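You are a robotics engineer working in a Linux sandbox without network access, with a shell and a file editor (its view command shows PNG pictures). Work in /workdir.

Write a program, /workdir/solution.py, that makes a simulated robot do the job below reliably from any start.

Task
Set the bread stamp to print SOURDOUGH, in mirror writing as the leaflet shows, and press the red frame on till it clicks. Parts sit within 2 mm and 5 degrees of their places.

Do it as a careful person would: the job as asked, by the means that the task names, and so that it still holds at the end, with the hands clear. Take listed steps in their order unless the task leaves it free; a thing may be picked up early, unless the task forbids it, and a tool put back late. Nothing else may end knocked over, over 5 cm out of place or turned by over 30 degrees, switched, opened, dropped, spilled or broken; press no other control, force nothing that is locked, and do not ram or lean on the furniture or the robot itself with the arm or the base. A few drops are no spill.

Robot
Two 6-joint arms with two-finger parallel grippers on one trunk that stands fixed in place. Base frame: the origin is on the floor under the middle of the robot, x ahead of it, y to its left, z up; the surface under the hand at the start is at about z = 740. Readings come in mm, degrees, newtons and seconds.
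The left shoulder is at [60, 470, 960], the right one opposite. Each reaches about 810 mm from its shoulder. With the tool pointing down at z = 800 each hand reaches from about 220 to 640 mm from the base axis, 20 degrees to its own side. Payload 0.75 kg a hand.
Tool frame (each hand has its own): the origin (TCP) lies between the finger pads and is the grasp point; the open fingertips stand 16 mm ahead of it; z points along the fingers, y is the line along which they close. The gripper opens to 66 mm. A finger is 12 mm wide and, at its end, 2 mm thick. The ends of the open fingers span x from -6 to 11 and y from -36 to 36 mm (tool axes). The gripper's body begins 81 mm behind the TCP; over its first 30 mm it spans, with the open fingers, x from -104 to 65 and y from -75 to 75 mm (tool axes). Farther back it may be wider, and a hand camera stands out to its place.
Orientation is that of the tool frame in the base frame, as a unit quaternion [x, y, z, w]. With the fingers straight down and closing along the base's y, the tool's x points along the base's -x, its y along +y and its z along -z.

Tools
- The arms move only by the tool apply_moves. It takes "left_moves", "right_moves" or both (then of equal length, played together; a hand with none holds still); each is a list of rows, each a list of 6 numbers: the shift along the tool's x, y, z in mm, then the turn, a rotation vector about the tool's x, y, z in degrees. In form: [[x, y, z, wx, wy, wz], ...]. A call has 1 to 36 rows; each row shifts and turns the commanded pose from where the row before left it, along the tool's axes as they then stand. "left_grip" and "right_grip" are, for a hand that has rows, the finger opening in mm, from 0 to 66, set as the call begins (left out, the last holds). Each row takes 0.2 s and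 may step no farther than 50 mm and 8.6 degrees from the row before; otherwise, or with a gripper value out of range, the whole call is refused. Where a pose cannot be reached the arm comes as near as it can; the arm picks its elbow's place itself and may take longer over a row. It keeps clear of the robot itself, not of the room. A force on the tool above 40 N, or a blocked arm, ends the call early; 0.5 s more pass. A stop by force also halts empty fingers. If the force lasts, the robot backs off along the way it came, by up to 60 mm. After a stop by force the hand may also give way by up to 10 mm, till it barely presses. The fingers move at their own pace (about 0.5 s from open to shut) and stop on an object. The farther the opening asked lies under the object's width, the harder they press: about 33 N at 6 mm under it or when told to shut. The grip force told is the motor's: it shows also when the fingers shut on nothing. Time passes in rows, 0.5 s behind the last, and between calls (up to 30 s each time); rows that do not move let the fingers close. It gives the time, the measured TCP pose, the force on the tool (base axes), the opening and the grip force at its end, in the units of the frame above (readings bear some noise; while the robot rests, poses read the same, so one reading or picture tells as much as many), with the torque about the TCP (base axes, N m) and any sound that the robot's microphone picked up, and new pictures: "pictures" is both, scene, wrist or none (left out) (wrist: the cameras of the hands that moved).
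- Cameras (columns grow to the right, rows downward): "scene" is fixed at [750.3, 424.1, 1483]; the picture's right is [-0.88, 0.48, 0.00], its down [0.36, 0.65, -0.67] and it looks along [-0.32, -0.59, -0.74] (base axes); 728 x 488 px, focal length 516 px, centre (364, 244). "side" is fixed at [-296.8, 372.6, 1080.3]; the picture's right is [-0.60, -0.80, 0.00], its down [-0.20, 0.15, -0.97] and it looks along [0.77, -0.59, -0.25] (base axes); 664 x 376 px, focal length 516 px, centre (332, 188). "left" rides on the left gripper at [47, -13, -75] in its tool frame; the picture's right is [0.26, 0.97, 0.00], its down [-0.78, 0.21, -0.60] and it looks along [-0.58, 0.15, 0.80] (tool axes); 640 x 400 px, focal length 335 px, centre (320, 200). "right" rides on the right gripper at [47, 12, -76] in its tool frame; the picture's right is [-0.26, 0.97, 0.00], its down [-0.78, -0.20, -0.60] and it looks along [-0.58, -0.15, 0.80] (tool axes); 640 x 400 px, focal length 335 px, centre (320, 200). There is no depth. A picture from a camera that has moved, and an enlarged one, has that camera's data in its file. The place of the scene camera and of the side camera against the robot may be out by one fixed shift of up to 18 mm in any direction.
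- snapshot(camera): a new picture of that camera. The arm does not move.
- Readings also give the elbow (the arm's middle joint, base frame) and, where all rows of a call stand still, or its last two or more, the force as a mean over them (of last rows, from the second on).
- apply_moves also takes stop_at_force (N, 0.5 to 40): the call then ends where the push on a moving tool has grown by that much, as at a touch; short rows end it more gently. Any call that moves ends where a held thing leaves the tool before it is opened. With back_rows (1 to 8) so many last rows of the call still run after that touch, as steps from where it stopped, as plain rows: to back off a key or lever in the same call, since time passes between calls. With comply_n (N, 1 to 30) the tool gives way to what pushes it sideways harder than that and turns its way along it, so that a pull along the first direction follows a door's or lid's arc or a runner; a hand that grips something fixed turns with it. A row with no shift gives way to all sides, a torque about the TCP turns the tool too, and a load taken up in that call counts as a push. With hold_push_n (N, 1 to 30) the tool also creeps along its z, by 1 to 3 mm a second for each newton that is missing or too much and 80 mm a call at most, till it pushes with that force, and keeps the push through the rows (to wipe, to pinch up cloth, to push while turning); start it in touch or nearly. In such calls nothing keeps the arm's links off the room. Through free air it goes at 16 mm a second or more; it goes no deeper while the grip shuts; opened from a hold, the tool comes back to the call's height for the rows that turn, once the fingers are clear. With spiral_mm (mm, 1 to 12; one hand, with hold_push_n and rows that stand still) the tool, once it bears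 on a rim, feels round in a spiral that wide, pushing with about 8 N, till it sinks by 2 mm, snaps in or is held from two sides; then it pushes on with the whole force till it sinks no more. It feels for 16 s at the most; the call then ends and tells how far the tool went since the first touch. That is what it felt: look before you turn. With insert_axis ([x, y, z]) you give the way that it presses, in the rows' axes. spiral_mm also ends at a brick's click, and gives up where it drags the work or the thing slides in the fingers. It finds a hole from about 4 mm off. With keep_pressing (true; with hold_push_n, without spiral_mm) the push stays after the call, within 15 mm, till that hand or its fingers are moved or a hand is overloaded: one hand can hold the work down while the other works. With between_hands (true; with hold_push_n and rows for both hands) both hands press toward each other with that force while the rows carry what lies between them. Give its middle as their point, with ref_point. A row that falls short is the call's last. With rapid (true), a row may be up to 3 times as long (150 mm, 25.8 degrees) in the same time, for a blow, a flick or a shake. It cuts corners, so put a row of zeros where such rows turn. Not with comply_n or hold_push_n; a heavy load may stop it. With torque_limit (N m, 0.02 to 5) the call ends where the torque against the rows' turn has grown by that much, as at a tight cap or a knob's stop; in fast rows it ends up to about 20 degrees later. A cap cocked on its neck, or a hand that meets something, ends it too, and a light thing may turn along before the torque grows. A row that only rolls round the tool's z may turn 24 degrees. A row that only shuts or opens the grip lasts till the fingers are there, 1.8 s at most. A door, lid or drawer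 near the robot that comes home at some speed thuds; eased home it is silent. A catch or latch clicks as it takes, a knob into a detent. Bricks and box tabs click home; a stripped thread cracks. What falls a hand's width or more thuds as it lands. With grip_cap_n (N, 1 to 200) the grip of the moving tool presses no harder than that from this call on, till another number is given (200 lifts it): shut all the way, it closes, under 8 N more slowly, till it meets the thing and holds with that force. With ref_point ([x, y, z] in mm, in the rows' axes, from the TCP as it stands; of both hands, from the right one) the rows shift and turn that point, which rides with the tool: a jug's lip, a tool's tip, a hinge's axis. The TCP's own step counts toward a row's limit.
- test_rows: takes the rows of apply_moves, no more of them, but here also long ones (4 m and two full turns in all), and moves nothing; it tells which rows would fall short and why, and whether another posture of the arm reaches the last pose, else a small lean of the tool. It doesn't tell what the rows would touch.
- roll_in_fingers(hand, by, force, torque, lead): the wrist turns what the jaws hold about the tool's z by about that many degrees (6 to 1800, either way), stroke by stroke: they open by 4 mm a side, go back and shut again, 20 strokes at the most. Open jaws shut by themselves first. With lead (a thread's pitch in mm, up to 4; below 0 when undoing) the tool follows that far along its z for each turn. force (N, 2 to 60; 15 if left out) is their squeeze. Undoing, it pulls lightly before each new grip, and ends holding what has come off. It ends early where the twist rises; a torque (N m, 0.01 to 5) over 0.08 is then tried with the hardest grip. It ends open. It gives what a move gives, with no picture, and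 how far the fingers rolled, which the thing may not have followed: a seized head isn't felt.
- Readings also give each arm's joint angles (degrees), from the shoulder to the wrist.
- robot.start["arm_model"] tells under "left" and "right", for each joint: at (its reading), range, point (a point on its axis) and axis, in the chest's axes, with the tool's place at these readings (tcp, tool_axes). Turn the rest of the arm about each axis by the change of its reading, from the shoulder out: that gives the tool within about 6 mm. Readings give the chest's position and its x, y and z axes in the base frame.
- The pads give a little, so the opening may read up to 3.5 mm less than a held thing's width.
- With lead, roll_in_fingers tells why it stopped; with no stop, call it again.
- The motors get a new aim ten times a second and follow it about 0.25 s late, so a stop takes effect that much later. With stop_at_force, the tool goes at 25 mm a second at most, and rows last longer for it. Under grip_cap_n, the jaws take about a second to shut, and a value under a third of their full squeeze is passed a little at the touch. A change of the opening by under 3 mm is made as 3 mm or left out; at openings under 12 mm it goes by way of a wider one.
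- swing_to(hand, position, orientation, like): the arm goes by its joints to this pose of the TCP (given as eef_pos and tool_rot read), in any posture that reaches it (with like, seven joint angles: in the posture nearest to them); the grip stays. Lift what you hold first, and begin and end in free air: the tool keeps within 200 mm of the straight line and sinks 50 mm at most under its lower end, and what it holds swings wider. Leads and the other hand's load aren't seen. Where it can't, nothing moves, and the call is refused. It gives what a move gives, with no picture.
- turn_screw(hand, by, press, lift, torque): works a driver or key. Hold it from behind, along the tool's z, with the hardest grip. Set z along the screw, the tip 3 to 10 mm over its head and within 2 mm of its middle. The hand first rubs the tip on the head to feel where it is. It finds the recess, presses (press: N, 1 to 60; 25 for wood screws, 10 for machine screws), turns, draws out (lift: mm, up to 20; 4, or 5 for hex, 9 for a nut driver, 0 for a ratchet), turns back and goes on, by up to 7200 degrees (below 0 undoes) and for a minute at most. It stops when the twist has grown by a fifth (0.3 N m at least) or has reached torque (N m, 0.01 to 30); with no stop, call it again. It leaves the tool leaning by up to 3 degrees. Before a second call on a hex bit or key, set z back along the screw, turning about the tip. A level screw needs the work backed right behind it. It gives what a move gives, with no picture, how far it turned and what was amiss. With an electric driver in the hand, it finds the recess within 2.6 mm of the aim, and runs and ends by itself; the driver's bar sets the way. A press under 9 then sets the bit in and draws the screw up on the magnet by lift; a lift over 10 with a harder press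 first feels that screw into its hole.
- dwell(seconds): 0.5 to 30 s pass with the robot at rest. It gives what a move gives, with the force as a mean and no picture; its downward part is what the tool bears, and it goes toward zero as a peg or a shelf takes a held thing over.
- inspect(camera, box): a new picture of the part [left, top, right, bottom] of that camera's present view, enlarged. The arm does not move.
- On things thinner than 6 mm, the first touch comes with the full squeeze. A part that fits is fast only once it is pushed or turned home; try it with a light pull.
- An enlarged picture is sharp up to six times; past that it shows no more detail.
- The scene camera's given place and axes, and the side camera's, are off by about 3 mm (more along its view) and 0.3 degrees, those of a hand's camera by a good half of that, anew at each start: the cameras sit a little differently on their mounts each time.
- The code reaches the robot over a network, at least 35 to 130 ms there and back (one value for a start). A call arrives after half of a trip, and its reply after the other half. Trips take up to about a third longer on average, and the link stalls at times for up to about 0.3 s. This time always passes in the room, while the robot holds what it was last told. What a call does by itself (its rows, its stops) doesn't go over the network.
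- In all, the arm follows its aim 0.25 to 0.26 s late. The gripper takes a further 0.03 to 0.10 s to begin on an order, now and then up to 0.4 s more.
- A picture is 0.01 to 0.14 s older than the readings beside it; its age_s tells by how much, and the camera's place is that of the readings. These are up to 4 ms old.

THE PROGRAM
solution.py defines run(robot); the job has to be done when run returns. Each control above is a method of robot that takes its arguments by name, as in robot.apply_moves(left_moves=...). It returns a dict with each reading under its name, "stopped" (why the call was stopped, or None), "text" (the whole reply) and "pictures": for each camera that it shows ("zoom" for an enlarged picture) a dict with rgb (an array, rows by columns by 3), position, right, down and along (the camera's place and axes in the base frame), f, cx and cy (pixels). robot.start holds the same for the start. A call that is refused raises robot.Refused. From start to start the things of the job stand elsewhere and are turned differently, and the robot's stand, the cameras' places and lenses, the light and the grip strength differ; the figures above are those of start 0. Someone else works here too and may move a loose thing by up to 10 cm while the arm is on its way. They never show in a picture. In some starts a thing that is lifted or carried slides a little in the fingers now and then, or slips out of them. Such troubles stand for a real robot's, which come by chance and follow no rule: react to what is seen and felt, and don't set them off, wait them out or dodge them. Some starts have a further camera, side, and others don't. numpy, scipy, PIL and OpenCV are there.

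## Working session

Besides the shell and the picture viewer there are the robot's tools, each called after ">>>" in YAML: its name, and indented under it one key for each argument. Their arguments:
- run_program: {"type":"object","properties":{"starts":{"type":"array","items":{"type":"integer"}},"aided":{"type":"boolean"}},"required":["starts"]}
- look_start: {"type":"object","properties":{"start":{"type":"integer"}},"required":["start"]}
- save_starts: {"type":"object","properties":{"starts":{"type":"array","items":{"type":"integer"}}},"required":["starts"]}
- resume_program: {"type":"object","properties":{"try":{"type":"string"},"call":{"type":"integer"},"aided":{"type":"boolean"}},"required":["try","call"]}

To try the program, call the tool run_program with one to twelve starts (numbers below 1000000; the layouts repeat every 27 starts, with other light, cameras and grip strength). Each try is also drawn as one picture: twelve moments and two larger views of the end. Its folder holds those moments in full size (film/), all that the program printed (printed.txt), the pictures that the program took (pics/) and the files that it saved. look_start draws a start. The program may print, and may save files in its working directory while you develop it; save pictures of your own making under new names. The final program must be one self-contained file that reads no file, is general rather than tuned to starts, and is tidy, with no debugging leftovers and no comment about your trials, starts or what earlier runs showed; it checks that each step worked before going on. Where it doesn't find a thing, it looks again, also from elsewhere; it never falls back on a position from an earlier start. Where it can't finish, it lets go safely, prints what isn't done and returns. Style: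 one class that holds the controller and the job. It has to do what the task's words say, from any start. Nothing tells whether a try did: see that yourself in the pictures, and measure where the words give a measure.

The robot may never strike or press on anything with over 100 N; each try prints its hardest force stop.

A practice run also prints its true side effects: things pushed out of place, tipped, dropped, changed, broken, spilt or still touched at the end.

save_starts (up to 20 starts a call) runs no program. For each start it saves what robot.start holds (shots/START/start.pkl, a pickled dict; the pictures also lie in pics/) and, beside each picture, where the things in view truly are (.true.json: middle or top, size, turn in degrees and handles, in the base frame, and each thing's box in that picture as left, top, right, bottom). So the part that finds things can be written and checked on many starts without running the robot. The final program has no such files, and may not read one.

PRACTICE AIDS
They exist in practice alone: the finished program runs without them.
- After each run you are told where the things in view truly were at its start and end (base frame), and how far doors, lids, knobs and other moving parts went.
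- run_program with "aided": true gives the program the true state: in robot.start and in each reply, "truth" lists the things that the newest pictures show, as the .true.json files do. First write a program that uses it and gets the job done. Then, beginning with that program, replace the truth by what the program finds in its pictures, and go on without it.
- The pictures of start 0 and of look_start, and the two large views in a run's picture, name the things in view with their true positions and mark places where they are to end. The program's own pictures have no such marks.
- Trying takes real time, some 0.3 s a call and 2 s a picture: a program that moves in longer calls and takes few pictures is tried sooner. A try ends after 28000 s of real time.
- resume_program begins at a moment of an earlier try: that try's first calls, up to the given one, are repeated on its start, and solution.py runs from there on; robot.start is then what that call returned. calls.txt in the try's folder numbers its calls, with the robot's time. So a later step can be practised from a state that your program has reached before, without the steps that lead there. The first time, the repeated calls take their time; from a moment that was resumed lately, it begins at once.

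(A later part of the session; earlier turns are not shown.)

```bash
cd /workdir && cat src/a_geom.py src/b_parts.py src/c_edges.py
```

```text
import itertools
import re

import cv2
import numpy as np
from scipy import ndimage
from scipy.spatial import ConvexHull
from scipy.spatial.transform import Rotation


# ---------------------------------------------------------------- poses (4 x 4, mm and degrees)

def shift(x=0.0, y=0.0, z=0.0):
    pose = np.eye(4)
    pose[:3, 3] = x, y, z
    return pose


def turn(x=0.0, y=0.0, z=0.0):
    """The turn by a rotation vector."""
    pose = np.eye(4)
    pose[:3, :3] = Rotation.from_rotvec([x, y, z], degrees=True).as_matrix()
    return pose


def inv(pose):
    return np.linalg.inv(pose)


def carry(pose, points):
    return np.asarray(points, float) @ pose[:3, :3].T + pose[:3, 3]


def twist(pose):
    """Shift and rotation vector of a pose, as six numbers."""
    return np.r_[pose[:3, 3], Rotation.from_matrix(pose[:3, :3]).as_rotvec(degrees=True)]


def untwist(six):
    return shift(*six[:3]) @ turn(*six[3:])


def heading(pose):
    return np.degrees(np.arctan2(pose[1, 0], pose[0, 0]))


def lean(pose):
    return np.degrees(np.arccos(np.clip(pose[2, 2], -1, 1)))


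def facing(pose, other):
    """A pose, or the same after half a turn if that is nearer to another's heading."""
    return pose if pose[:3, 0] @ other[:3, 0] >= 0 else pose @ turn(z=180)


def wrap(angle, period=360.0):
    return (angle + period / 2) % period - period / 2


def norm(vectors):
    return np.linalg.norm(vectors, axis=-1)


def box(x, y, z):
    """Corners of the box with these (low, high) extents."""
    return np.array(list(itertools.product(x, y, z)), float)


def planes(corners):
    """Face planes of the convex solid round some corners."""
    return np.unique(ConvexHull(corners).equations.round(6), axis=0)


def hidden(points, eye, solid, margin=0.0):
    """Which points a convex solid, grown by a margin, hides from the eye."""
    near = points @ solid[:, :3].T + solid[:, 3] - margin
    far = solid[:, :3] @ eye + solid[:, 3] - margin
    cut = near / np.where(np.abs(near - far) < 1e-9, 1e-9, near - far)
    enter = np.where((near > 0) & (far <= 0), cut, 0.0).max(axis=1)
    leave = np.where((near <= 0) & (far > 0), cut, 1.0).min(axis=1)
    return (enter < leave) & ~((near > 0) & (far > 0)).any(axis=1)


# ---------------------------------------------------------------- the parts (mm)

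WORD = "SOURDOUGH"
TABLE_Z = 740.0

# A letter: origin under the middle of its foot, y toward the top of the glyph.
FOOT = (8.5, 13.0, 7.5)             # half length, half width, height
BODY = (8.5, 9.5, 23.5)
BEVEL = 0.8
GLYPH_TOP = 26.5
STROKE = 2.4
GLYPHS = {                          # middle lines of the mirrored strokes
    "S": [[(-5.1, 4.2), (-2.6, 6.6), (2.6, 6.6), (5.1, 4.2), (5.1, 2.2), (2.6, 0.3), (-2.6, -0.3), (-5.1, -2.2),
           (-5.1, -4.2), (-2.6, -6.6), (2.6, -6.6), (5.1, -4.2)]],
    "O": [[(2.0, 6.6), (5.1, 3.3), (5.1, -3.3), (2.0, -6.6), (-2.0, -6.6), (-5.1, -3.3), (-5.1, 3.3), (-2.0, 6.6),
           (2.0, 6.6)]],
    "U": [[(5.1, 6.6), (5.1, -3.3), (2.0, -6.6), (-2.0, -6.6), (-5.1, -3.3), (-5.1, 6.6)]],
    "R": [[(5.1, -6.6), (5.1, 6.6), (-2.6, 6.6), (-5.1, 4.6), (-5.1, 1.8), (-2.6, -0.2), (5.1, -0.2)],
          [(-0.5, -0.2), (-5.1, -6.6)]],
    "D": [[(5.1, 6.6), (-1.0, 6.6), (-5.1, 2.6), (-5.1, -2.6), (-1.0, -6.6), (5.1, -6.6), (5.1, 6.6)]],
    "G": [[(-5.1, 4.0), (-2.0, 6.6), (2.0, 6.6), (5.1, 3.3), (5.1, -3.3), (2.0, -6.6), (-2.6, -6.6), (-5.1, -4.0),
           (-5.1, -0.6), (-0.5, -0.6)]],
    "H": [[(5.1, 6.6), (5.1, -6.6)], [(-5.1, 6.6), (-5.1, -6.6)], [(-5.1, 0.0), (5.1, 0.0)]],
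    "E": [[(-5.1, 6.6), (5.1, 6.6), (5.1, -6.6), (-5.1, -6.6)], [(5.1, 0.0), (-3.0, 0.0)]],
    "Y": [[(5.1, 6.6), (0.0, 0.0), (-5.1, 6.6)], [(0.0, 0.0), (0.0, -6.6)]],
}
SYMMETRIC = "SOH"                   # the same after half a turn

# The stamp block: origin in the middle of its top face, x toward the word's first letter.
BLOCK = (115.0, 27.0, 30.0)
BLOCK_CORNER = 8.3
PITCH = 21.0
MOUTH = (9.93, 14.43)               # half sizes of a pocket at the top of its chamfer
CHAMFER = 1.18
POCKET_DEPTH = 7.8
PIN = (104.5, 2.9, 6.2)             # place along x, radius, height

# The frame: origin in the middle of its underside.
FRAME = (113.5, 22.0, 9.6)
FRAME_CORNER = 6.2
WINDOW = (94.0, 10.3)
WINDOW_CHAMFER = 1.2
HOLE = 3.2
STAMP_HEIGHT = BLOCK[2] - POCKET_DEPTH + GLYPH_TOP


def flat(pose, height=0.0):
    """The level pose at a height above the table that is nearest to a pose."""
    return shift(pose[0, 3], pose[1, 3], TABLE_Z + height) @ turn(z=heading(pose))

# ---------------------------------------------------------------- edges that the parts show

# An edge sample is a row: its middle (3), half its run (3), a way across it (3), and the change
# of colour expected along that way.
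ANY, DARKER, MOSTLY_DARKER, LESS_RED = range(4)
UP = np.array([0.0, 0.0, 1.0])


def edge(start, end, across, kind, piece=4.0):
    start, end = np.array(start, float), np.array(end, float)
    count = max(1, round(norm(end - start) / piece))
    run = (end - start) / count
    rows = np.empty((count, 10))
    rows[:, :3] = start + (np.arange(count)[:, None] + 0.5) * run
    rows[:, 3:] = np.r_[0.4 * run, across, kind]
    return rows


def rim(half_x, half_y, corner=0.0, trim=0.0):
    """The sides of a level, rounded rectangle, each as (start, end, outward normal)."""
    sides = []
    for quarter in range(4):
        long, wide = (half_x, half_y) if quarter % 2 == 0 else (half_y, half_x)
        spin = turn(z=90 * quarter)[:3, :3]
        ends = [(long, -wide + corner + trim, 0), (long, wide - corner - trim, 0)]
        sides.append((spin @ ends[0], spin @ ends[1], spin[:, 0]))
        for angle in np.radians([15, 45, 75]) if corner else ():
            out = np.array([np.cos(angle), np.sin(angle), 0])
            middle = np.array([long - corner, wide - corner, 0]) + corner * out
            along = 0.15 * corner * np.cross(UP, out)
            sides.append((spin @ (middle - along), spin @ (middle + along), spin @ out))
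    return sides


def ring(centre, radius, kind, inward=False):
    rows = []
    for angle in np.radians(np.arange(0, 360, 45)):
        out = np.array([np.cos(angle), np.sin(angle), 0])
        rows.append(np.r_[centre + radius * out, 0.15 * radius * np.cross(UP, out), -out if inward else out, kind])
    return np.array(rows)


def glyph_mask(letter, scale, half=10.0):
    """The glyph as a picture, with rows along y and columns along x."""
    size = round(2 * half * scale)
    mask = np.zeros((size, size), np.uint8)

    def fixed(points):
        return np.round(((np.array(points) + half) * scale - 0.5) * 16).astype(np.int32)

    radius = STROKE / 2 - 0.5 / scale
    for line in map(np.array, GLYPHS[letter]):
        is_open = (line[0] != line[-1]).any()
        for k, (start, end) in enumerate(zip(line, line[1:])):
            along = (end - start) / norm(end - start) * radius
            side = np.array([-along[1], along[0]])
            cv2.circle(mask, tuple(map(int, fixed(end))), round(radius * scale * 16), 1, -1, shift=4)
            start = start - along * (is_open and k == 0)
            end = end + along * (is_open and k == len(line) - 2)
            cv2.fillConvexPoly(mask, fixed([start + side, end + side, end - side, start - side]), 1, shift=4)
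    return mask


def glyph_outline(letter, scale=40):
    """Signed distance from the glyph, with points on its outline and their outward normals."""
    mask = glyph_mask(letter, scale)
    field = ndimage.distance_transform_edt(1 - mask) - ndimage.distance_transform_edt(mask)
    field = ndimage.gaussian_filter(field / scale, 3)
    slope = np.stack(np.gradient(field)[::-1], -1) * scale
    pixels = np.vstack([c[::scale, 0] for c in cv2.findContours(mask, cv2.RETR_LIST, cv2.CHAIN_APPROX_NONE)[0]])
    normals = slope[pixels[:, 1], pixels[:, 0]]
    straight = norm(normals) > 0.97
    normals = normals[straight] / norm(normals[straight])[:, None]
    points = (pixels[straight] + 0.5) / scale - 10 - normals * field[pixels[straight, 1], pixels[straight, 0], None]
    return field, points, normals


OUTLINES = {letter: glyph_outline(letter) for letter in GLYPHS}
FOOT_BOX = box((-FOOT[0], FOOT[0]), (-FOOT[1], FOOT[1]), (0, FOOT[2]))
BODY_BOX = box((-BODY[0], BODY[0]), (-BODY[1], BODY[1]), (0, BODY[2] - BEVEL))
GLYPH_BOX = box((-6.3, 6.3), (-7.8, 7.8), (0, GLYPH_TOP))
LETTER_SOLIDS = [planes(FOOT_BOX), planes(BODY_BOX)]
LETTER_HULL = planes(np.vstack([BODY_BOX, GLYPH_BOX]))


def on_glyph(letter, points, eye, heights, margin):
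    """Which lines of sight through the points meet the glyph at any of these heights."""
    field = OUTLINES[letter][0]
    meets = np.zeros(len(points), bool)
    for z in heights:
        xy = points[:, :2] + (eye[:2] - points[:, :2]) * ((z - points[:, 2]) / (eye[2] - points[:, 2]))[:, None]
        cell = np.clip(((xy + 10) * len(field) / 20).astype(int), 0, len(field) - 1)
        meets |= field[cell[:, 1], cell[:, 0]] < margin
    return meets


def letter_edges(letter, eye):
    """The edges of a letter (of a blank one for None) that can be seen from the eye."""
    rows = []
    shoulder = BODY[2] - BEVEL
    for start, end, out in rim(*BODY[:2], trim=1.0):
        rows.append(edge(start + UP * shoulder, end + UP * shoulder, out, ANY, 2.5))
    for start, end, out in rim(*FOOT[:2], trim=0.5):
        if out @ (eye - start) > 0 or eye[2] < 0:
            rows.append(edge(start, end, out, ANY, 2.5))
        if abs(out[1]) > 0.5:
            rows.append(edge(start + UP * FOOT[2], end + UP * FOOT[2], out, ANY, 2.5))
    for sx, sy in itertools.product((-1, 1), repeat=2):
        rows.append(edge((sx * BODY[0], sy * BODY[1], FOOT[2]), (sx * BODY[0], sy * BODY[1], shoulder), UP, ANY, 2.5))
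        rows.append(edge((sx * FOOT[0], sy * FOOT[1], 0), (sx * FOOT[0], sy * FOOT[1], FOOT[2]), UP, ANY, 2.5))
        rows.append(edge((sx * FOOT[0], sy * BODY[1], FOOT[2]), (sx * FOOT[0], sy * FOOT[1], FOOT[2]), UP, ANY))
    rows = np.vstack(rows)
    for solid in LETTER_SOLIDS:
        rows = rows[~hidden(rows[:, :3], eye, solid, -0.05)]
    if letter is None or eye[2] < GLYPH_TOP + 15:
        return rows
    levels = np.linspace(BODY[2], GLYPH_TOP, 7)
    rows = rows[~on_glyph(letter, rows[:, :3], eye, levels, 0.4)]
    _, points, normals = OUTLINES[letter]
    facing = ((eye[:2] - points) * normals).sum(1) > 0
    middle = np.c_[points, np.where(facing, BODY[2], GLYPH_TOP)]
    across = np.c_[-normals, np.zeros(len(points))]
    glyph = np.c_[middle, 0.3 * np.cross(UP, across), across, np.full(len(points), DARKER)]
    return np.vstack([rows, glyph[~on_glyph(letter, middle - 0.4 * across, eye, levels, 0.2)]])


def pocket_x(index):
    return (len(WORD) // 2 - index) * PITCH


def block_parts():
    """The block's edges that always show, and those that show only from the side they face."""
    always, sided = [], []
    for start, end, out in rim(*BLOCK[:2], BLOCK_CORNER):
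        always.append(edge(start, end, out, ANY, 6))
        sided.append(edge(start - UP * BLOCK[2], end - UP * BLOCK[2], out, ANY, 12))
    for index in range(len(WORD)):
        centre = np.array([pocket_x(index), 0, 0])
        for start, end, out in rim(*MOUTH, trim=1.0):
            always.append(edge(centre + start, centre + end, -out, MOSTLY_DARKER, 6))
    for side in (-1, 1):
        always.append(ring(np.array([side * PIN[0], 0, PIN[2]]), PIN[1] - 1.0, MOSTLY_DARKER))
    return np.vstack(always), np.vstack(sided)


def pocket_walls():
    """Upper and lower edges of the pockets' walls; 'across' is the way that a wall faces."""
    upper, lower = [], []
    for index in range(len(WORD)):
        centre = np.array([pocket_x(index), 0, 0])
        for start, end, out in rim(MOUTH[0] - CHAMFER, MOUTH[1] - CHAMFER, trim=1.0):
            upper.append(edge(centre + start - UP * CHAMFER, centre + end - UP * CHAMFER, -out, DARKER, 6))
            lower.append(edge(centre + start - UP * POCKET_DEPTH, centre + end - UP * POCKET_DEPTH, -out, DARKER, 6))
    return np.vstack(upper), np.vstack(lower)


BLOCK_TOP, BLOCK_BASE = block_parts()
WALL_TOP, WALL_BASE = pocket_walls()


def facing_part(rows, eye):
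    """How squarely the face under each edge looks at the eye."""
    sight = eye - rows[:, :3]
    return (sight * rows[:, 6:9]).sum(1) / norm(sight)


def block_edges(eye):
    upper, lower = WALL_TOP.copy(), WALL_BASE.copy()
    faces = facing_part(upper, eye)
    upper[faces < 0.04, 9] = ANY
    at_rim = lower[:, :3] + (eye - lower[:, :3]) * ((POCKET_DEPTH - CHAMFER) / (eye[2] + POCKET_DEPTH))
    inside = ((np.abs(at_rim[:, 0] - np.round(lower[:, 0] / PITCH) * PITCH) < MOUTH[0] - CHAMFER)
              & (np.abs(at_rim[:, 1]) < MOUTH[1] - CHAMFER))
    lower[:, 6:9] *= -1
    return np.vstack([BLOCK_TOP, BLOCK_BASE[facing_part(BLOCK_BASE, eye) > 0.05], upper[faces > -0.45],
                      lower[inside & (faces > 0.06)]])


def pocket_pose(index):
    return shift(pocket_x(index), 0, -POCKET_DEPTH)


def stamp_edges(eye, letters):
    """The edges of the block with these letters in its first pockets."""
    rows = block_edges(eye)
    filled = (rows[:, 2] < -0.1) & (rows[:, 2] > -BLOCK[2] + 1) & (rows[:, 0] > pocket_x(len(letters) - 0.5))
    rows = [rows[~filled]]
    for index, letter in enumerate(letters):
        own = letter_edges(letter, eye - pocket_pose(index)[:3, 3])
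        own[:, :3] += pocket_pose(index)[:3, 3]
        rows.append(own[own[:, 2] > 1])
    rows = np.vstack(rows)
    for index in range(len(letters)):
        local = rows[:, :3] - pocket_pose(index)[:3, 3]
        own = (np.abs(local[:, :2]) < np.add(BODY[:2], 0.1)).all(1)
        rows = rows[own | ~hidden(local, eye - pocket_pose(index)[:3, 3], LETTER_HULL, 0.2)]
    return rows


def frame_parts():
    top = [edge(start + UP * FRAME[2], end + UP * FRAME[2], out, LESS_RED, 6)
           for start, end, out in rim(*FRAME[:2], FRAME_CORNER)]
    top += [edge(start + UP * FRAME[2], end + UP * FRAME[2], -out, LESS_RED, 5)
            for start, end, out in rim(*WINDOW, trim=0.5)]
    holes = [ring(np.array([side * PIN[0], 0, FRAME[2]]), HOLE, DARKER, inward=True) for side in (-1, 1)]
    return np.vstack(top), np.vstack(holes)


FRAME_TOP, FRAME_HOLES = frame_parts()


def frame_edges(eye):
    top = FRAME_TOP.copy()
    faces = facing_part(top, eye) > 0.04
    top[faces, 9] = MOSTLY_DARKER
    base = top[faces]
    base[:, 2] = np.where((np.abs(base[:, :2]) < np.add(WINDOW, 0.1)).all(1), WINDOW_CHAMFER, 0)
    base[:, 6:9] *= -1
    at_top = base[:, :3] + (eye - base[:, :3]) * (FRAME[2] / eye[2])
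    in_window = (np.abs(base[:, :2]) < np.add(WINDOW, 0.1)).all(1)
    return np.vstack([top, FRAME_HOLES, base[~in_window | (np.abs(at_top[:, :2]) < WINDOW).all(1)]])
```

```bash
cd /workdir && cat src/d_fit.py src/e_arm.py
```

```text
# ---------------------------------------------------------------- fitting a part to pictures

def project(view, points):
    """Pixels and depths of base-frame points."""
    offset = np.asarray(points, float) - view["position"]
    depth = np.maximum(offset @ view["along"], 1.0)
    pixels = np.stack([offset @ view["right"], offset @ view["down"]], -1) * (view["f"] / depth[..., None])
    return pixels + (view["cx"], view["cy"]), depth


def in_picture(view, pixels, border=0.0):
    size = np.array(view["rgb"].shape[1::-1])
    return ((pixels > border) & (pixels < size - border)).all(-1)


def colours_at(image, pixels):
    pixels = (pixels - 0.5).astype(np.float32)
    return cv2.remap(image, pixels[..., 0], pixels[..., 1], cv2.INTER_LINEAR, borderMode=cv2.BORDER_REPLICATE)


def edge_candidates(view, pose, rows, pivot, reach, blockers):
    """Search a picture across each edge sample. Gives the samples that can be seen, how a change of
    the pose moves them, and the offsets (mm) and strengths of the best colour steps near each."""
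    points = carry(pose, rows[:, :3])
    pixels, depth = project(view, points)
    seen = in_picture(view, pixels, 4) & (depth > 20)
    for solid, margin in itertools.chain(view["fingers"], blockers):
        seen &= ~hidden(points, view["position"], solid, margin)
    run = project(view, points + rows[:, 3:6] @ pose[:3, :3].T)[0] - pixels
    seen &= norm(run) > 0.2 * norm(rows[:, 3:6]) * view["f"] / depth
    if seen.sum() < 6:
        return None
    rows, points, pixels, depth, run = rows[seen], points[seen], pixels[seen], depth[seen], run[seen]
    normal = run[:, ::-1] * (1, -1) / norm(run)[:, None]
    across = project(view, points + 0.1 * rows[:, 6:9] @ pose[:3, :3].T)[0] - pixels
    normal *= np.where((normal * across).sum(1) < 0, -1, 1)[:, None]
    pixel_mm = depth / view["f"]
    stride = max(0.7, reach / np.median(pixel_mm) / 60)
    steps = np.arange(-(count := int(reach / np.median(pixel_mm) / stride) + 5), count + 1) * stride
    spots = pixels[:, None] + steps[:, None] * normal[:, None]
    image = view["rgb"].astype(np.float32)
    profile = np.mean([colours_at(image, spots + t * run[:, None]) for t in np.linspace(-1, 1, 7)], axis=0)
    level = ndimage.gaussian_filter1d(profile.mean(2), 2.5, axis=1) + 25
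    step = 4 * ndimage.gaussian_filter1d(profile, 1.3, axis=1, order=1)
    grey = step.mean(2)
    tint = step - grey[..., None] * profile / (profile.mean(2, keepdims=True) + 5)
    size = np.sqrt(grey ** 2 + 3 * (tint ** 2).sum(2))
    red = step[..., 0] - step[..., 1]
    kind = rows[:, 9, None]
    answer = np.select([kind == DARKER, kind == MOSTLY_DARKER, kind == LESS_RED],
                       [-grey, np.where(grey < 0, size, 0.3 * size), -red], size)
    left, middle, right = answer[:, :-2], answer[:, 1:-1], answer[:, 2:]
    peak = (middle > left) & (middle >= right) & (middle > 0) & in_picture(view, spots[:, 1:-1], 2)
    contrast = np.where(peak, middle / level[:, 1:-1], 0.0) ** 2
    strength = contrast / (contrast + np.where(kind == DARKER, 0.1, 0.06) ** 2)
    offset = steps[1:-1] + stride * 0.5 * (left - right) / np.minimum(left - 2 * middle + right, -1e-6)
    best = np.argsort(-contrast, axis=1)[:, :3 + int(reach)]
    pull = (normal @ [view["right"], view["down"]]
            - ((pixels - (view["cx"], view["cy"])) * normal).sum(1)[:, None] / view["f"] * view["along"])
    pull = pull @ pose[:3, :3]
    motion = np.c_[pull, np.radians(np.cross(rows[:, :3] - pivot, pull))]
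    return (rows, motion, np.take_along_axis(offset, best, 1) * pixel_mm[:, None],
            np.take_along_axis(strength, best, 1), pixel_mm)


def fit_part(views, edges, pose, pivot=(0, 0, 0), doubt=(8, 4), reaches=(4, 1.5, 0.8), blockers=()):
    """Move a part's pose till its edges lie on the pictures' edges.

    doubt is how far off the given pose may be (mm, degrees); reaches are the search widths of the
    rounds. Gives the pose, the share of the visible edge samples that were found, and those samples
    with how well each was found.
    """
    first, pivot = pose, np.array(pivot, float)
    prior = 1 / np.repeat(doubt, 3) ** 2
    chance = np.random.default_rng(0)
    for round_, reach in enumerate(reaches):
        found = [edge_candidates(view, pose, edges(carry(inv(pose), view["position"])), pivot, reach, blockers)
                 for view in views]
        found = [each for each in found if each is not None]
        if not found:
            return first, 0.0, np.zeros((0, 11))
        rows, motion, offset, strength, pixel_mm = (np.concatenate(part) for part in zip(*found))
        so_far = twist(inv(first @ shift(*pivot)) @ pose @ shift(*pivot))
        sharp = np.maximum(0.8 * pixel_mm, 0.12)
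        tries = np.zeros((40 if round_ == 0 else 8 if reach > 1 else 1, 6))
        tries[1:, :3] = chance.uniform(-0.8, 0.8, (len(tries) - 1, 3)) * reach * (1, 1, 0.3)
        tries[1:, 5] = chance.uniform(-0.5, 0.5, len(tries) - 1) * min(doubt[1], reach)
        for slack in np.geomspace(0.35 * reach, 0.1, 9):
            width = np.maximum(sharp, slack)
            miss = offset - (tries @ motion.T)[..., None]
            vote = strength * np.exp(-0.5 * (miss / width[:, None]) ** 2)
            share = vote / (vote.sum(2, keepdims=True) + 0.15) / (9 * width[:, None] ** 2)
            normal = (share.sum(2)[:, None] * motion.T) @ motion + np.diag(prior)
            wish = (share * miss).sum(2) @ motion - prior * (so_far + tries)
            tries += np.linalg.solve(normal, wish[..., None])[..., 0]
        miss = offset - (tries @ motion.T)[..., None]
        hits = (strength * np.exp(-0.5 * (miss / (sharp[:, None] + 0.05 * reach)) ** 2)).max(2)
        best = np.argmax(hits.sum(1) - 2 * ((so_far + tries) ** 2) @ prior)
        pose = pose @ shift(*pivot) @ untwist(tries[best]) @ shift(*-pivot)
    return pose, hits[best].mean(), np.c_[rows, hits[best]]


def evidence(fit):
    return (fit[2][:, 10] - 0.45).sum()


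def letter_scores(samples):
    """How well the glyph of each pocket's letter was found among the stamp's edge samples."""
    glyphs = samples[samples[:, 2] > BODY[2] - POCKET_DEPTH - 0.1]
    pockets = len(WORD) // 2 - np.round(glyphs[:, 0] / PITCH).astype(int)
    return np.bincount(pockets, glyphs[:, 10], len(WORD)) / np.maximum(np.bincount(pockets, None, len(WORD)), 8)


def locate_slab(view, edges, guess, pivot, blockers=()):
    """The pose of the block or the frame from a rough guess, or None. Since they look much the same
    all along, the fit has to beat those that lie farther on."""
    fits = []
    for across, along in itertools.product((0, -10, 10, -20, 20), (0, -10, 10)):
        fits.append(fit_part([view], edges, guess @ shift(along, across), pivot, (12, 4), (11, 4, 1.5, 0.8), blockers))
        if fits[-1][1] > 0.65 and evidence(fits[-1]) > 15:
            break
    nearest = max(fits, key=evidence)[0]
    fits = [fit_part([view], edges, nearest @ shift(k * PITCH / 3), pivot, (4, 1), (4, 1.5, 0.8), blockers)
            for k in range(-9, 10)]
    best = max(fits, key=evidence)
    second = max((fit for fit in fits if norm((fit[0] - best[0])[:3, 3]) > PITCH / 2), key=evidence, default=best)
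    DEBUG("pitch", [round(evidence(fit)) for fit in (second, best)], round(best[1], 2))
    return best[0] if best[1] > 0.55 and evidence(best) > max(10, evidence(second) + 5) else None


def moved_view(pose, view):
    """The same picture with its camera carried by a pose."""
    axes = {name: pose[:3, :3] @ view[name] for name in ("right", "down", "along")}
    return {**view, **axes, "position": carry(pose, view["position"])}


def zoom_box(view, pixels):
    """A part of the picture that has its shape and holds these pixels."""
    size = np.array(view["rgb"].shape[1::-1])
    low, high = np.clip(pixels.min(0), 0, size), np.clip(pixels.max(0), 0, size)
    span = size * np.clip(((high - low) / size).max(), 1 / 5, 1)
    corner = np.clip((low + high - span) / 2, 0, size - span)
    return [int(value) for value in np.r_[corner, corner + span].round()]

# ---------------------------------------------------------------- the arm and its gripper

UPPER_ARM, FOREARM, HAND = 305.9, 300.0, 199.7
DOWN = turn(y=180)
# Joints: yaw, shoulder (from upright), elbow, forearm roll, wrist pitch, wrist spin.
JOINT_LOW = np.array([-120.0, -60.0, 14.0, -150.0, 15.0, -170.0])
JOINT_HIGH = np.array([120.0, 79.0, 150.0, 150.0, 122.0, 170.0])
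JOINT_EASE = np.array([20.0, 12.0, 25.0, 50.0, 22.0, 15.0])      # a joint nearer to its end than this is strained

# Corners of a finger in the tool frame; y counts outward from its pad.
FINGER = np.array([(-5, 0, 17), (6, 0, 17), (-5, 2, 17), (6, 2, 17), (15.4, 0, -35), (19, 19, -37), (-20, 0, -62),
                   (-20, 19, -62)], float)
KNUCKLE = np.array([(15.4, 5, -35), (19, 19, -37), (24, 5, -43), (24, 26, -43), (24, 5, -58), (24, 26, -58),
                    (-17, 5, -46), (-17, 26, -58)], float)


def tool_pose(joints, shoulder):
    yaw, lift, bend, roll, pitch, spin = joints
    return (shift(*shoulder) @ turn(z=yaw) @ turn(y=lift) @ shift(z=UPPER_ARM) @ turn(y=bend) @ shift(z=FOREARM)
            @ turn(z=roll) @ turn(y=pitch) @ turn(z=spin) @ shift(z=HAND))


def lag(angles, ways):
    """How far the joints come to rest from their aims, by weight and by friction against their ways."""
    load = np.sin(np.radians(angles[1]))
    sag = np.array([0.0, 0.33 + 1.2 * load, 0.55, 0.0, 0.0, 0.0])
    return sag - ways * np.array([0.22, 0.36 + 0.58 * load, 0.4, 0.2, 0.1, 0.3])


def joint_angles(poses, shoulder):
    """Joint angles for one tool pose or many; out of reach, the elbow comes out straight."""
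    x, y, z = np.moveaxis(poses[..., :3, 3] - HAND * poses[..., :3, 2] - shoulder, -1, 0)
    yaw, out = np.arctan2(y, x), np.hypot(x, y)
    bend = np.arccos(np.clip((out ** 2 + z ** 2 - UPPER_ARM ** 2 - FOREARM ** 2) / (2 * UPPER_ARM * FOREARM), -1, 1))
    lift = np.arctan2(out, z) - np.arctan2(FOREARM * np.sin(bend), UPPER_ARM + FOREARM * np.cos(bend))
    level, slope = np.sin(lift + bend), np.cos(lift + bend)
    forearm = np.stack([np.cos(yaw) * slope, np.sin(yaw) * slope, -level, -np.sin(yaw), np.cos(yaw), 0 * yaw,
                        np.cos(yaw) * level, np.sin(yaw) * level, slope], -1)
    wrist = forearm.reshape(*yaw.shape, 3, 3) @ poses[..., :3, :3]
    roll = np.arctan2(wrist[..., 1, 2], wrist[..., 0, 2])
    spin = np.arctan2(wrist[..., 2, 1], -wrist[..., 2, 0])
    return np.degrees(np.stack([yaw, lift, bend, roll, np.arccos(np.clip(wrist[..., 2, 2], -1, 1)), spin], -1))


def nudged(angles, goal, shoulder):
    """Joint angles that take the fingertips to the place and heading of a nearby pose while the two
    stickiest joints, yaw and elbow, stay as they are. The tool leans a little for it."""
    def miss(trial):
        pose = tool_pose(trial, shoulder)
        return np.r_[carry(pose, 22 * UP) - carry(goal, 22 * UP), twist(pose @ inv(goal))[5]]

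    ways = np.eye(6)[[1, 3, 4, 5]]
    for _ in range(2):
        slopes = np.array([miss(angles + 0.1 * way) - miss(angles) for way in ways]).T / 0.1
        angles = angles - np.linalg.lstsq(slopes, miss(angles), rcond=1e-3)[0] @ ways
    return angles


def between(start, end, step=45.0, angle=8.0):
    """Poses along the straight way from start to end, without start."""
    way = end[:3, 3] - start[:3, 3]
    spin = twist(inv(start) @ end)[3:]
    count = max(1, int(np.ceil(max(norm(way) / step, norm(spin) / angle))))
    return [shift(*way * part) @ start @ turn(*spin * part) for part in np.arange(1, count + 1) / count]


def finger_corners(corners, width):
    return [(corners + (0, width / 2, 0)) * (1, side, 1) for side in (-1, 1)]


def finger_shapes(width):
    return finger_corners(FINGER, width) + finger_corners(KNUCKLE, width)


def solids(pose, shapes, margin):
    """Convex solids, given by their corners in a pose's frame, as things that block the view."""
    return [(planes(carry(pose, corners)), margin) for corners in shapes]


HANDS = ("left", "right")
TRAVEL_Z = TABLE_Z + 110
SETTLING_ROWS = 2


def strain(poses, shoulder):
    """How awkward poses are for an arm; endless where it cannot take them."""
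    angles = joint_angles(poses, shoulder)
    room = np.minimum(angles - JOINT_LOW, JOINT_HIGH - angles)
    return np.where((room > 0).all(-1), (np.clip(1 - room / JOINT_EASE, 0, 1) ** 2).sum(-1), np.inf)
```

```bash
cd /workdir && cat src/f_find.py src/g_plan.py
```

```text
# ---------------------------------------------------------------- finding things in pictures

CELL = 4.0
MAP_LOW = np.array([240.0, -700.0])
MAP_SHAPE = (140, 270)


def table_grid(height, step=CELL):
    """Points over the whole table map, at a height above the table; rows run along x."""
    cells = np.indices(np.multiply(MAP_SHAPE, CELL / step).astype(int)).transpose(1, 2, 0)
    return np.dstack([MAP_LOW + (cells + 0.5) * step, np.full(cells.shape[:2], TABLE_Z + height)])


def map_values(table_map, points):
    cells = np.clip(((points[..., :2] - MAP_LOW) / CELL).astype(int), 0, np.subtract(MAP_SHAPE, 1))
    return table_map[cells[..., 0], cells[..., 1]]


def clear_mask(view, shapes, border=5):
    """Where a picture is not covered by these solids."""
    mask = np.ones(view["rgb"].shape[:2], np.uint8)
    for corners in shapes:
        cv2.fillConvexPoly(mask, cv2.convexHull(project(view, corners)[0].astype(np.int32)), 0)
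    return ndimage.minimum_filter(mask, 2 * border + 1)


def shows(view, points, steepest=62.0, border=2):
    """Which points a picture shows, from no flatter than this angle off the upright."""
    pixels, depth = project(view, points)
    sight = view["position"] - points
    inside = in_picture(view, pixels, border) & (sight[..., 2] > np.cos(np.radians(steepest)) * norm(sight))
    columns, rows = np.where(inside[..., None], pixels, 0).astype(int).T
    return inside & (view["clear"][rows, columns].T > 0)


def sampled(view, points, blur=0.0):
    image = view["rgb"].astype(np.float32)
    return colours_at(cv2.GaussianBlur(image, (0, 0), blur) if blur else image, project(view, points)[0])


def tints(view, height):
    """Map of how much redder and how much more saturated than the table a picture is, and where it can tell."""
    points = table_grid(height)
    shown = shows(view, points)
    red, green, blue = np.log(sampled(view, points, 1.0) + 4).transpose(2, 0, 1)
    redness, saturation = red - green - 0.57 * (green - blue), red - blue
    middle = shown & (np.abs(points[..., 0] - 450) < 190) & (np.abs(points[..., 1] + 150) < 450)
    if middle.sum() < 200:
        return redness, saturation, shown & False
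    wood = middle & (saturation > np.percentile(saturation[middle], 25)) & (green > np.percentile(green[middle], 20))
    return redness - np.median(redness[wood]), saturation - np.median(saturation[wood]), shown


def bare_table(view):
    """Map of where a picture shows bare table (1), something else (-1) or nothing (0)."""
    redness, saturation, shown = tints(view, 0.0)
    return shown * np.where((np.abs(redness) < 0.07) & (np.abs(saturation) < 0.2), 1, -1)


def slab_guesses(view, name, height, filled=False):
    """Rough poses of the block or the frame at a height above the table, from where a picture shows
    its colour. The middle of a block that has letters in it may have any colour."""
    half_x, half_y, _ = BLOCK if name == "block" else FRAME
    window = WINDOW if name == "frame" else (WINDOW[0], MOUTH[1]) if filled else (0, 0)
    redness, _, shown = tints(view, height + FRAME[2] * (name == "frame") - 2)
    share = np.clip((redness - 0.04) / 0.08, 0, 1) * (redness < 0.55) if name == "block" else redness > 0.55
    votes = np.float32(shown * (2.0 * share - 0.7))
    x, y = (np.indices((71, 71)) - 35) * CELL
    best = np.full(MAP_SHAPE, -np.inf)
    angles = np.zeros(MAP_SHAPE)
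    for angle in np.arange(-180, 0, 4.0):
        along, across = np.abs(np.tensordot(turn(z=-angle)[:2, :2], [x, y], 1))
        outer = np.clip(0.5 - np.maximum(along - half_x, across - half_y) / CELL, 0, 1)
        solid = outer * np.clip(0.5 + np.maximum(along - window[0], across - window[1]) / CELL, 0, 1)
        around = (np.maximum(along - half_x, across - half_y) < 10) - (solid if name == "frame" else outer)
        score = cv2.filter2D(votes, -1, np.float32((solid - 0.5 * around) / solid.sum()),
                             borderType=cv2.BORDER_CONSTANT)
        angles[score > best] = angle
        best = np.maximum(best, score)
    peaks = np.argwhere((best == ndimage.maximum_filter(best, 15)) & (best > 0.45))
    peaks = sorted(map(tuple, peaks), key=lambda cell: -best[cell])[:3]
    return [shift(*table_grid(height)[cell]) @ turn(z=angles[cell]) for cell in peaks]


GLYPH_STEP = 0.75
GLYPH_HALF = 16


def glyph_patterns():
    """Every glyph at every ten degrees, as zero-mean patterns with the masks of their faces."""
    x, y = (np.indices((2 * GLYPH_HALF + 1,) * 2).reshape(2, -1) - GLYPH_HALF) * GLYPH_STEP
    labels, patterns, masks = [], [], []
    for letter, (field, _, _) in OUTLINES.items():
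        for angle in range(0, 180 if letter in SYMMETRIC else 360, 10):
            u, v = turn(z=-angle)[:2, :2] @ [x, y]
            mask = (np.abs(u) < BODY[0] - 0.3) & (np.abs(v) < BODY[1] - 0.3)
            distance = ndimage.map_coordinates(field, (np.array([v, u]) + 10) * len(field) / 20, order=1)
            pattern = np.clip(distance - 0.2, -0.9, 0.9)
            pattern = mask * (pattern - pattern[mask].mean())
            labels.append((letter, angle))
            patterns.append(pattern / norm(pattern))
            masks.append(mask)
    return labels, np.array(patterns, np.float32), np.array(masks, np.float32)


GLYPH_LABELS, GLYPH_PATTERNS, GLYPH_MASKS = glyph_patterns()


def glyph_matches(view, pose, span, letters=GLYPHS):
    """How well each glyph matches near a letter's pose: (likeness, letter, pose), the best first."""
    count = int(span / GLYPH_STEP)
    x, y = (np.indices((2 * (count + GLYPH_HALF) + 1,) * 2) - count - GLYPH_HALF) * GLYPH_STEP
    points = carry(pose, np.dstack([x, y, np.full(x.shape, GLYPH_TOP - 1.3)]))
    pixels_per_step = GLYPH_STEP * view["f"] / project(view, pose[:3, 3])[1]
    grey = np.sqrt(sampled(view, points, 0.4 * pixels_per_step).mean(2))
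    windows = np.lib.stride_tricks.sliding_window_view(grey - grey.mean(), (2 * GLYPH_HALF + 1,) * 2)
    windows = windows.reshape(-1, GLYPH_PATTERNS.shape[1])
    chosen = [k for k, (letter, _) in enumerate(GLYPH_LABELS) if letter in letters]
    masks = GLYPH_MASKS[chosen]
    spread = windows ** 2 @ masks.T - (windows @ masks.T) ** 2 / masks.sum(1)
    likeness = windows @ GLYPH_PATTERNS[chosen].T / np.sqrt(np.maximum(spread, 0) + 0.05 * masks.sum(1))
    best = {}
    for k in np.argsort(likeness.max(0)):
        letter, angle = GLYPH_LABELS[chosen[k]]
        place = (np.array(divmod(likeness[:, k].argmax(), 2 * count + 1)) - count) * GLYPH_STEP
        best[letter] = likeness[:, k].max(), letter, pose @ shift(*place) @ turn(z=angle)
    return sorted(best.values(), key=lambda match: -match[0])


def dark_spots(view):
    """Places on the table where a picture shows small dark marks at the height of the glyphs."""
    points = table_grid(GLYPH_TOP - 1.3, 1.0)
    grey = sampled(view, points).mean(2) + 5
    shown = shows(view, points[2::4, 2::4])
    darkness = 1 - grey / cv2.morphologyEx(grey, cv2.MORPH_CLOSE, np.ones((11, 11), np.uint8))
    darkness = cv2.GaussianBlur(darkness, (0, 0), 4.5)[2::4, 2::4]
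    peaks = (darkness == ndimage.maximum_filter(darkness, 5)) & (darkness > 0.1)
    return table_grid(0.0)[peaks & ndimage.binary_erosion(shown)]


def fit_letter(view, letter, pose, doubt, reaches, blockers=()):
    return fit_part([view], lambda eye: letter_edges(letter, eye), pose, (0, 0, 22), doubt, reaches, blockers)[:2]


def read_letter(view, pose, span, letters=GLYPHS):
    """The letter that stands near a pose, as (letter, pose), or None."""
    matches = glyph_matches(view, pose, span, letters)
    fits = []
    for likeness, letter, guess in matches[:3]:
        if likeness < max(0.45, matches[0][0] - 0.12):
            break
        # A round glyph seen at a slant tells little of its heading.
        for angle in (0, 30, -30, 60, -60, 90) if letter == "O" else (0, 20, -20):
            fitted, score = fit_letter(view, letter, guess @ turn(z=angle), (10, 5), (3, 1.5, 1.0, 0.5))
            fits.append((score + likeness, score, letter, fitted))
            if score > 0.7:
                break
    _, score, letter, fitted = max(fits, key=lambda fit: fit[0], default=(0, 0, None, None))
    return (letter, fitted) if score > 0.55 else None

# ---------------------------------------------------------------- grasps and room for the hand

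PAD = 11.0                          # the middle of the pads' hold, along the tool's z
HOVER = 55.0
RELAY_COST = 0.7
MOST_STEPS, MOST_SETBACKS = 60, 12
PLATFORM_X, PLATFORM_Z = 190.0, 836.0       # the robot's own deck


def grasp_pose(lowest, spin, tilt, along=0.0):
    """A tool pose in a part's frame, with the fingertips' lowest corner at a given height."""
    height = lowest + 6 * np.cos(np.radians(tilt)) + 5.5 * abs(np.sin(np.radians(tilt)))
    return shift(along, 0, height) @ turn(z=spin) @ DOWN @ turn(y=tilt) @ shift(z=-PAD)


def grasp_set(lowest, *families):
    """Grasps for all the (spins, tilts, places) given, with how unwelcome each is: leaning, askew or off the middle."""
    choices = [choice for family in families for choice in itertools.product(*family)]
    costs = [0.5 * (tilt / 30) ** 2 + (wrap(spin, 90) / 25) ** 2 + (place / 90) ** 2 for spin, tilt, place in choices]
    return np.array([grasp_pose(lowest, *choice) for choice in choices]), np.array(costs)


ASKEW = [quarter + off for quarter in range(0, 360, 90) for off in (-24, -12, 0, 12, 24)]
END_BAR = (FRAME[0] + WINDOW[0]) / 2
# For each kind of part: the grasps that it can be fitted with, and those that will do to move it.
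GRASPS = {
    "letter": (grasp_set(11.5, ((0, 180), range(-30, 31, 5), [0])), grasp_set(11.5, (ASKEW, range(-49, 50, 7), [0]))),
    "frame": (grasp_set(2.5, ((0, 180), range(-25, 1, 5), range(-15, 16, 15))),
              grasp_set(2.5, ((0, 180), range(-42, 43, 7), range(-90, 91, 18)),
                        ((90, 270), range(-35, 36, 7), (-END_BAR, END_BAR)))),
}
PRESSES = grasp_set(FRAME[2] + 1, ((0, 180), range(-25, 11, 5), [0]))
BOXES = {
    "letter": [FOOT_BOX, box((-BODY[0], BODY[0]), (-BODY[1], BODY[1]), (0, GLYPH_TOP))],
    "block": [box((-BLOCK[0], BLOCK[0]), (-BLOCK[1], BLOCK[1]), (-BLOCK[2], 0)),
              box((-PIN[0] - 3, PIN[0] + 3), (-3, 3), (0, PIN[2]))],
    "frame": [box((-FRAME[0], FRAME[0]), (-FRAME[1], FRAME[1]), (0, FRAME[2]))],
}
SHAPES = {                          # what a carried part hides
    "letter": BOXES["letter"],
    "frame": [box(*bar, (0, FRAME[2])) * (side, side, 1) for side in (-1, 1)
              for bar in [((-FRAME[0], FRAME[0]), (WINDOW[1], FRAME[1])), ((WINDOW[0], FRAME[0]), (-FRAME[1], FRAME[1]))]],
}


def stamp_shapes(count):
    """The block and the row of so many letters in it."""
    row = box((pocket_x(count - 1) - BODY[0], pocket_x(0) + BODY[0]), (-BODY[1], BODY[1]), (0, GLYPH_TOP - POCKET_DEPTH))
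    return BOXES["block"][:1] + [row] * (count > 0)


def kind_of(part):
    return "letter" if part["name"] in GLYPHS else part["name"]


def shell(corners, step):
    """Points along all the lines between some corners."""
    lines = [np.linspace(a, b, int(norm(b - a) / step) + 2) for a, b in itertools.combinations(corners, 2)]
    return np.unique((np.vstack(lines) * 2 / step).round(), axis=0) * step / 2


GRIPPER_BODY = np.vstack([shell(box((-104, 65), (-75, 75), (-81, -81)), 16), shell(box((-104, 65), (-75, 75), (-170, -170)), 40),
                          shell(box((30, 65), (-32, 32), (-68, -68)), 16)])
FINGER_SHELL = np.vstack([shell(FINGER, 4), KNUCKLE])


def distance_to(points, parts):
    """How far each point is from the nearest of some parts."""
    nearest = np.full(points.shape[:-1], 200.0)
    for part in parts:
        local = carry(inv(part["pose"]), points)
        for corners in BOXES[kind_of(part)]:
            beyond = np.maximum(corners.min(0) - local, local - corners.max(0))
            nearest = np.minimum(nearest, norm(np.maximum(beyond, 0)) + np.minimum(beyond.max(-1), 0))
    return nearest


def span_of(part, grasp):
    """How wide a part is between the fingers."""
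    if part["name"] == "frame" and abs(grasp[0, 1]) > 0.9:
        return FRAME[0] - WINDOW[0]
    return np.ptp(BOXES[kind_of(part)][-1] @ grasp[:3, 1])


def opening_for(part, grasp):
    return span_of(part, grasp) + 13


def keep_out_heights(views, parts):
    """Heights over the table map that the hand must stay above, for all but the job's own parts.
    Whatever is not bare table is taken to rise steeply from its edge, as the leaflet does."""
    seen = np.array([bare_table(view) for view in views])
    points = table_grid(5.0)
    bare = (seen > 0).any(0)
    unknown = ~bare & (distance_to(points, parts) > 24) & (points[..., 0] > 262)
    unknown &= (seen < 0).any(0) | (points[..., 0] > 640)
    unknown = ndimage.binary_opening(unknown, np.ones((4, 4)))
    heights = np.where(ndimage.binary_dilation(unknown), 22 + 2.2 * CELL * ndimage.distance_transform_edt(unknown), 0)
    wall = ((seen < 0).any(0) & ~bare).sum(0) > 2 * bare.sum(0) + 5
    heights[:, :max(np.flatnonzero(wall[:40]), default=15) + 1] = 1000
    return TABLE_Z + heights


def same_letter(one, other):
    """Whether two sightings from different places are of the same letter."""
    apart = norm(one["pose"][:2, 3] - other["pose"][:2, 3])
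    turned = abs(wrap(heading(one["pose"]) - heading(other["pose"]), 180 if one["name"] in SYMMETRIC else 360))
    return apart < 8 or (one["name"] == other["name"] and apart < 45 and turned < 14)
```

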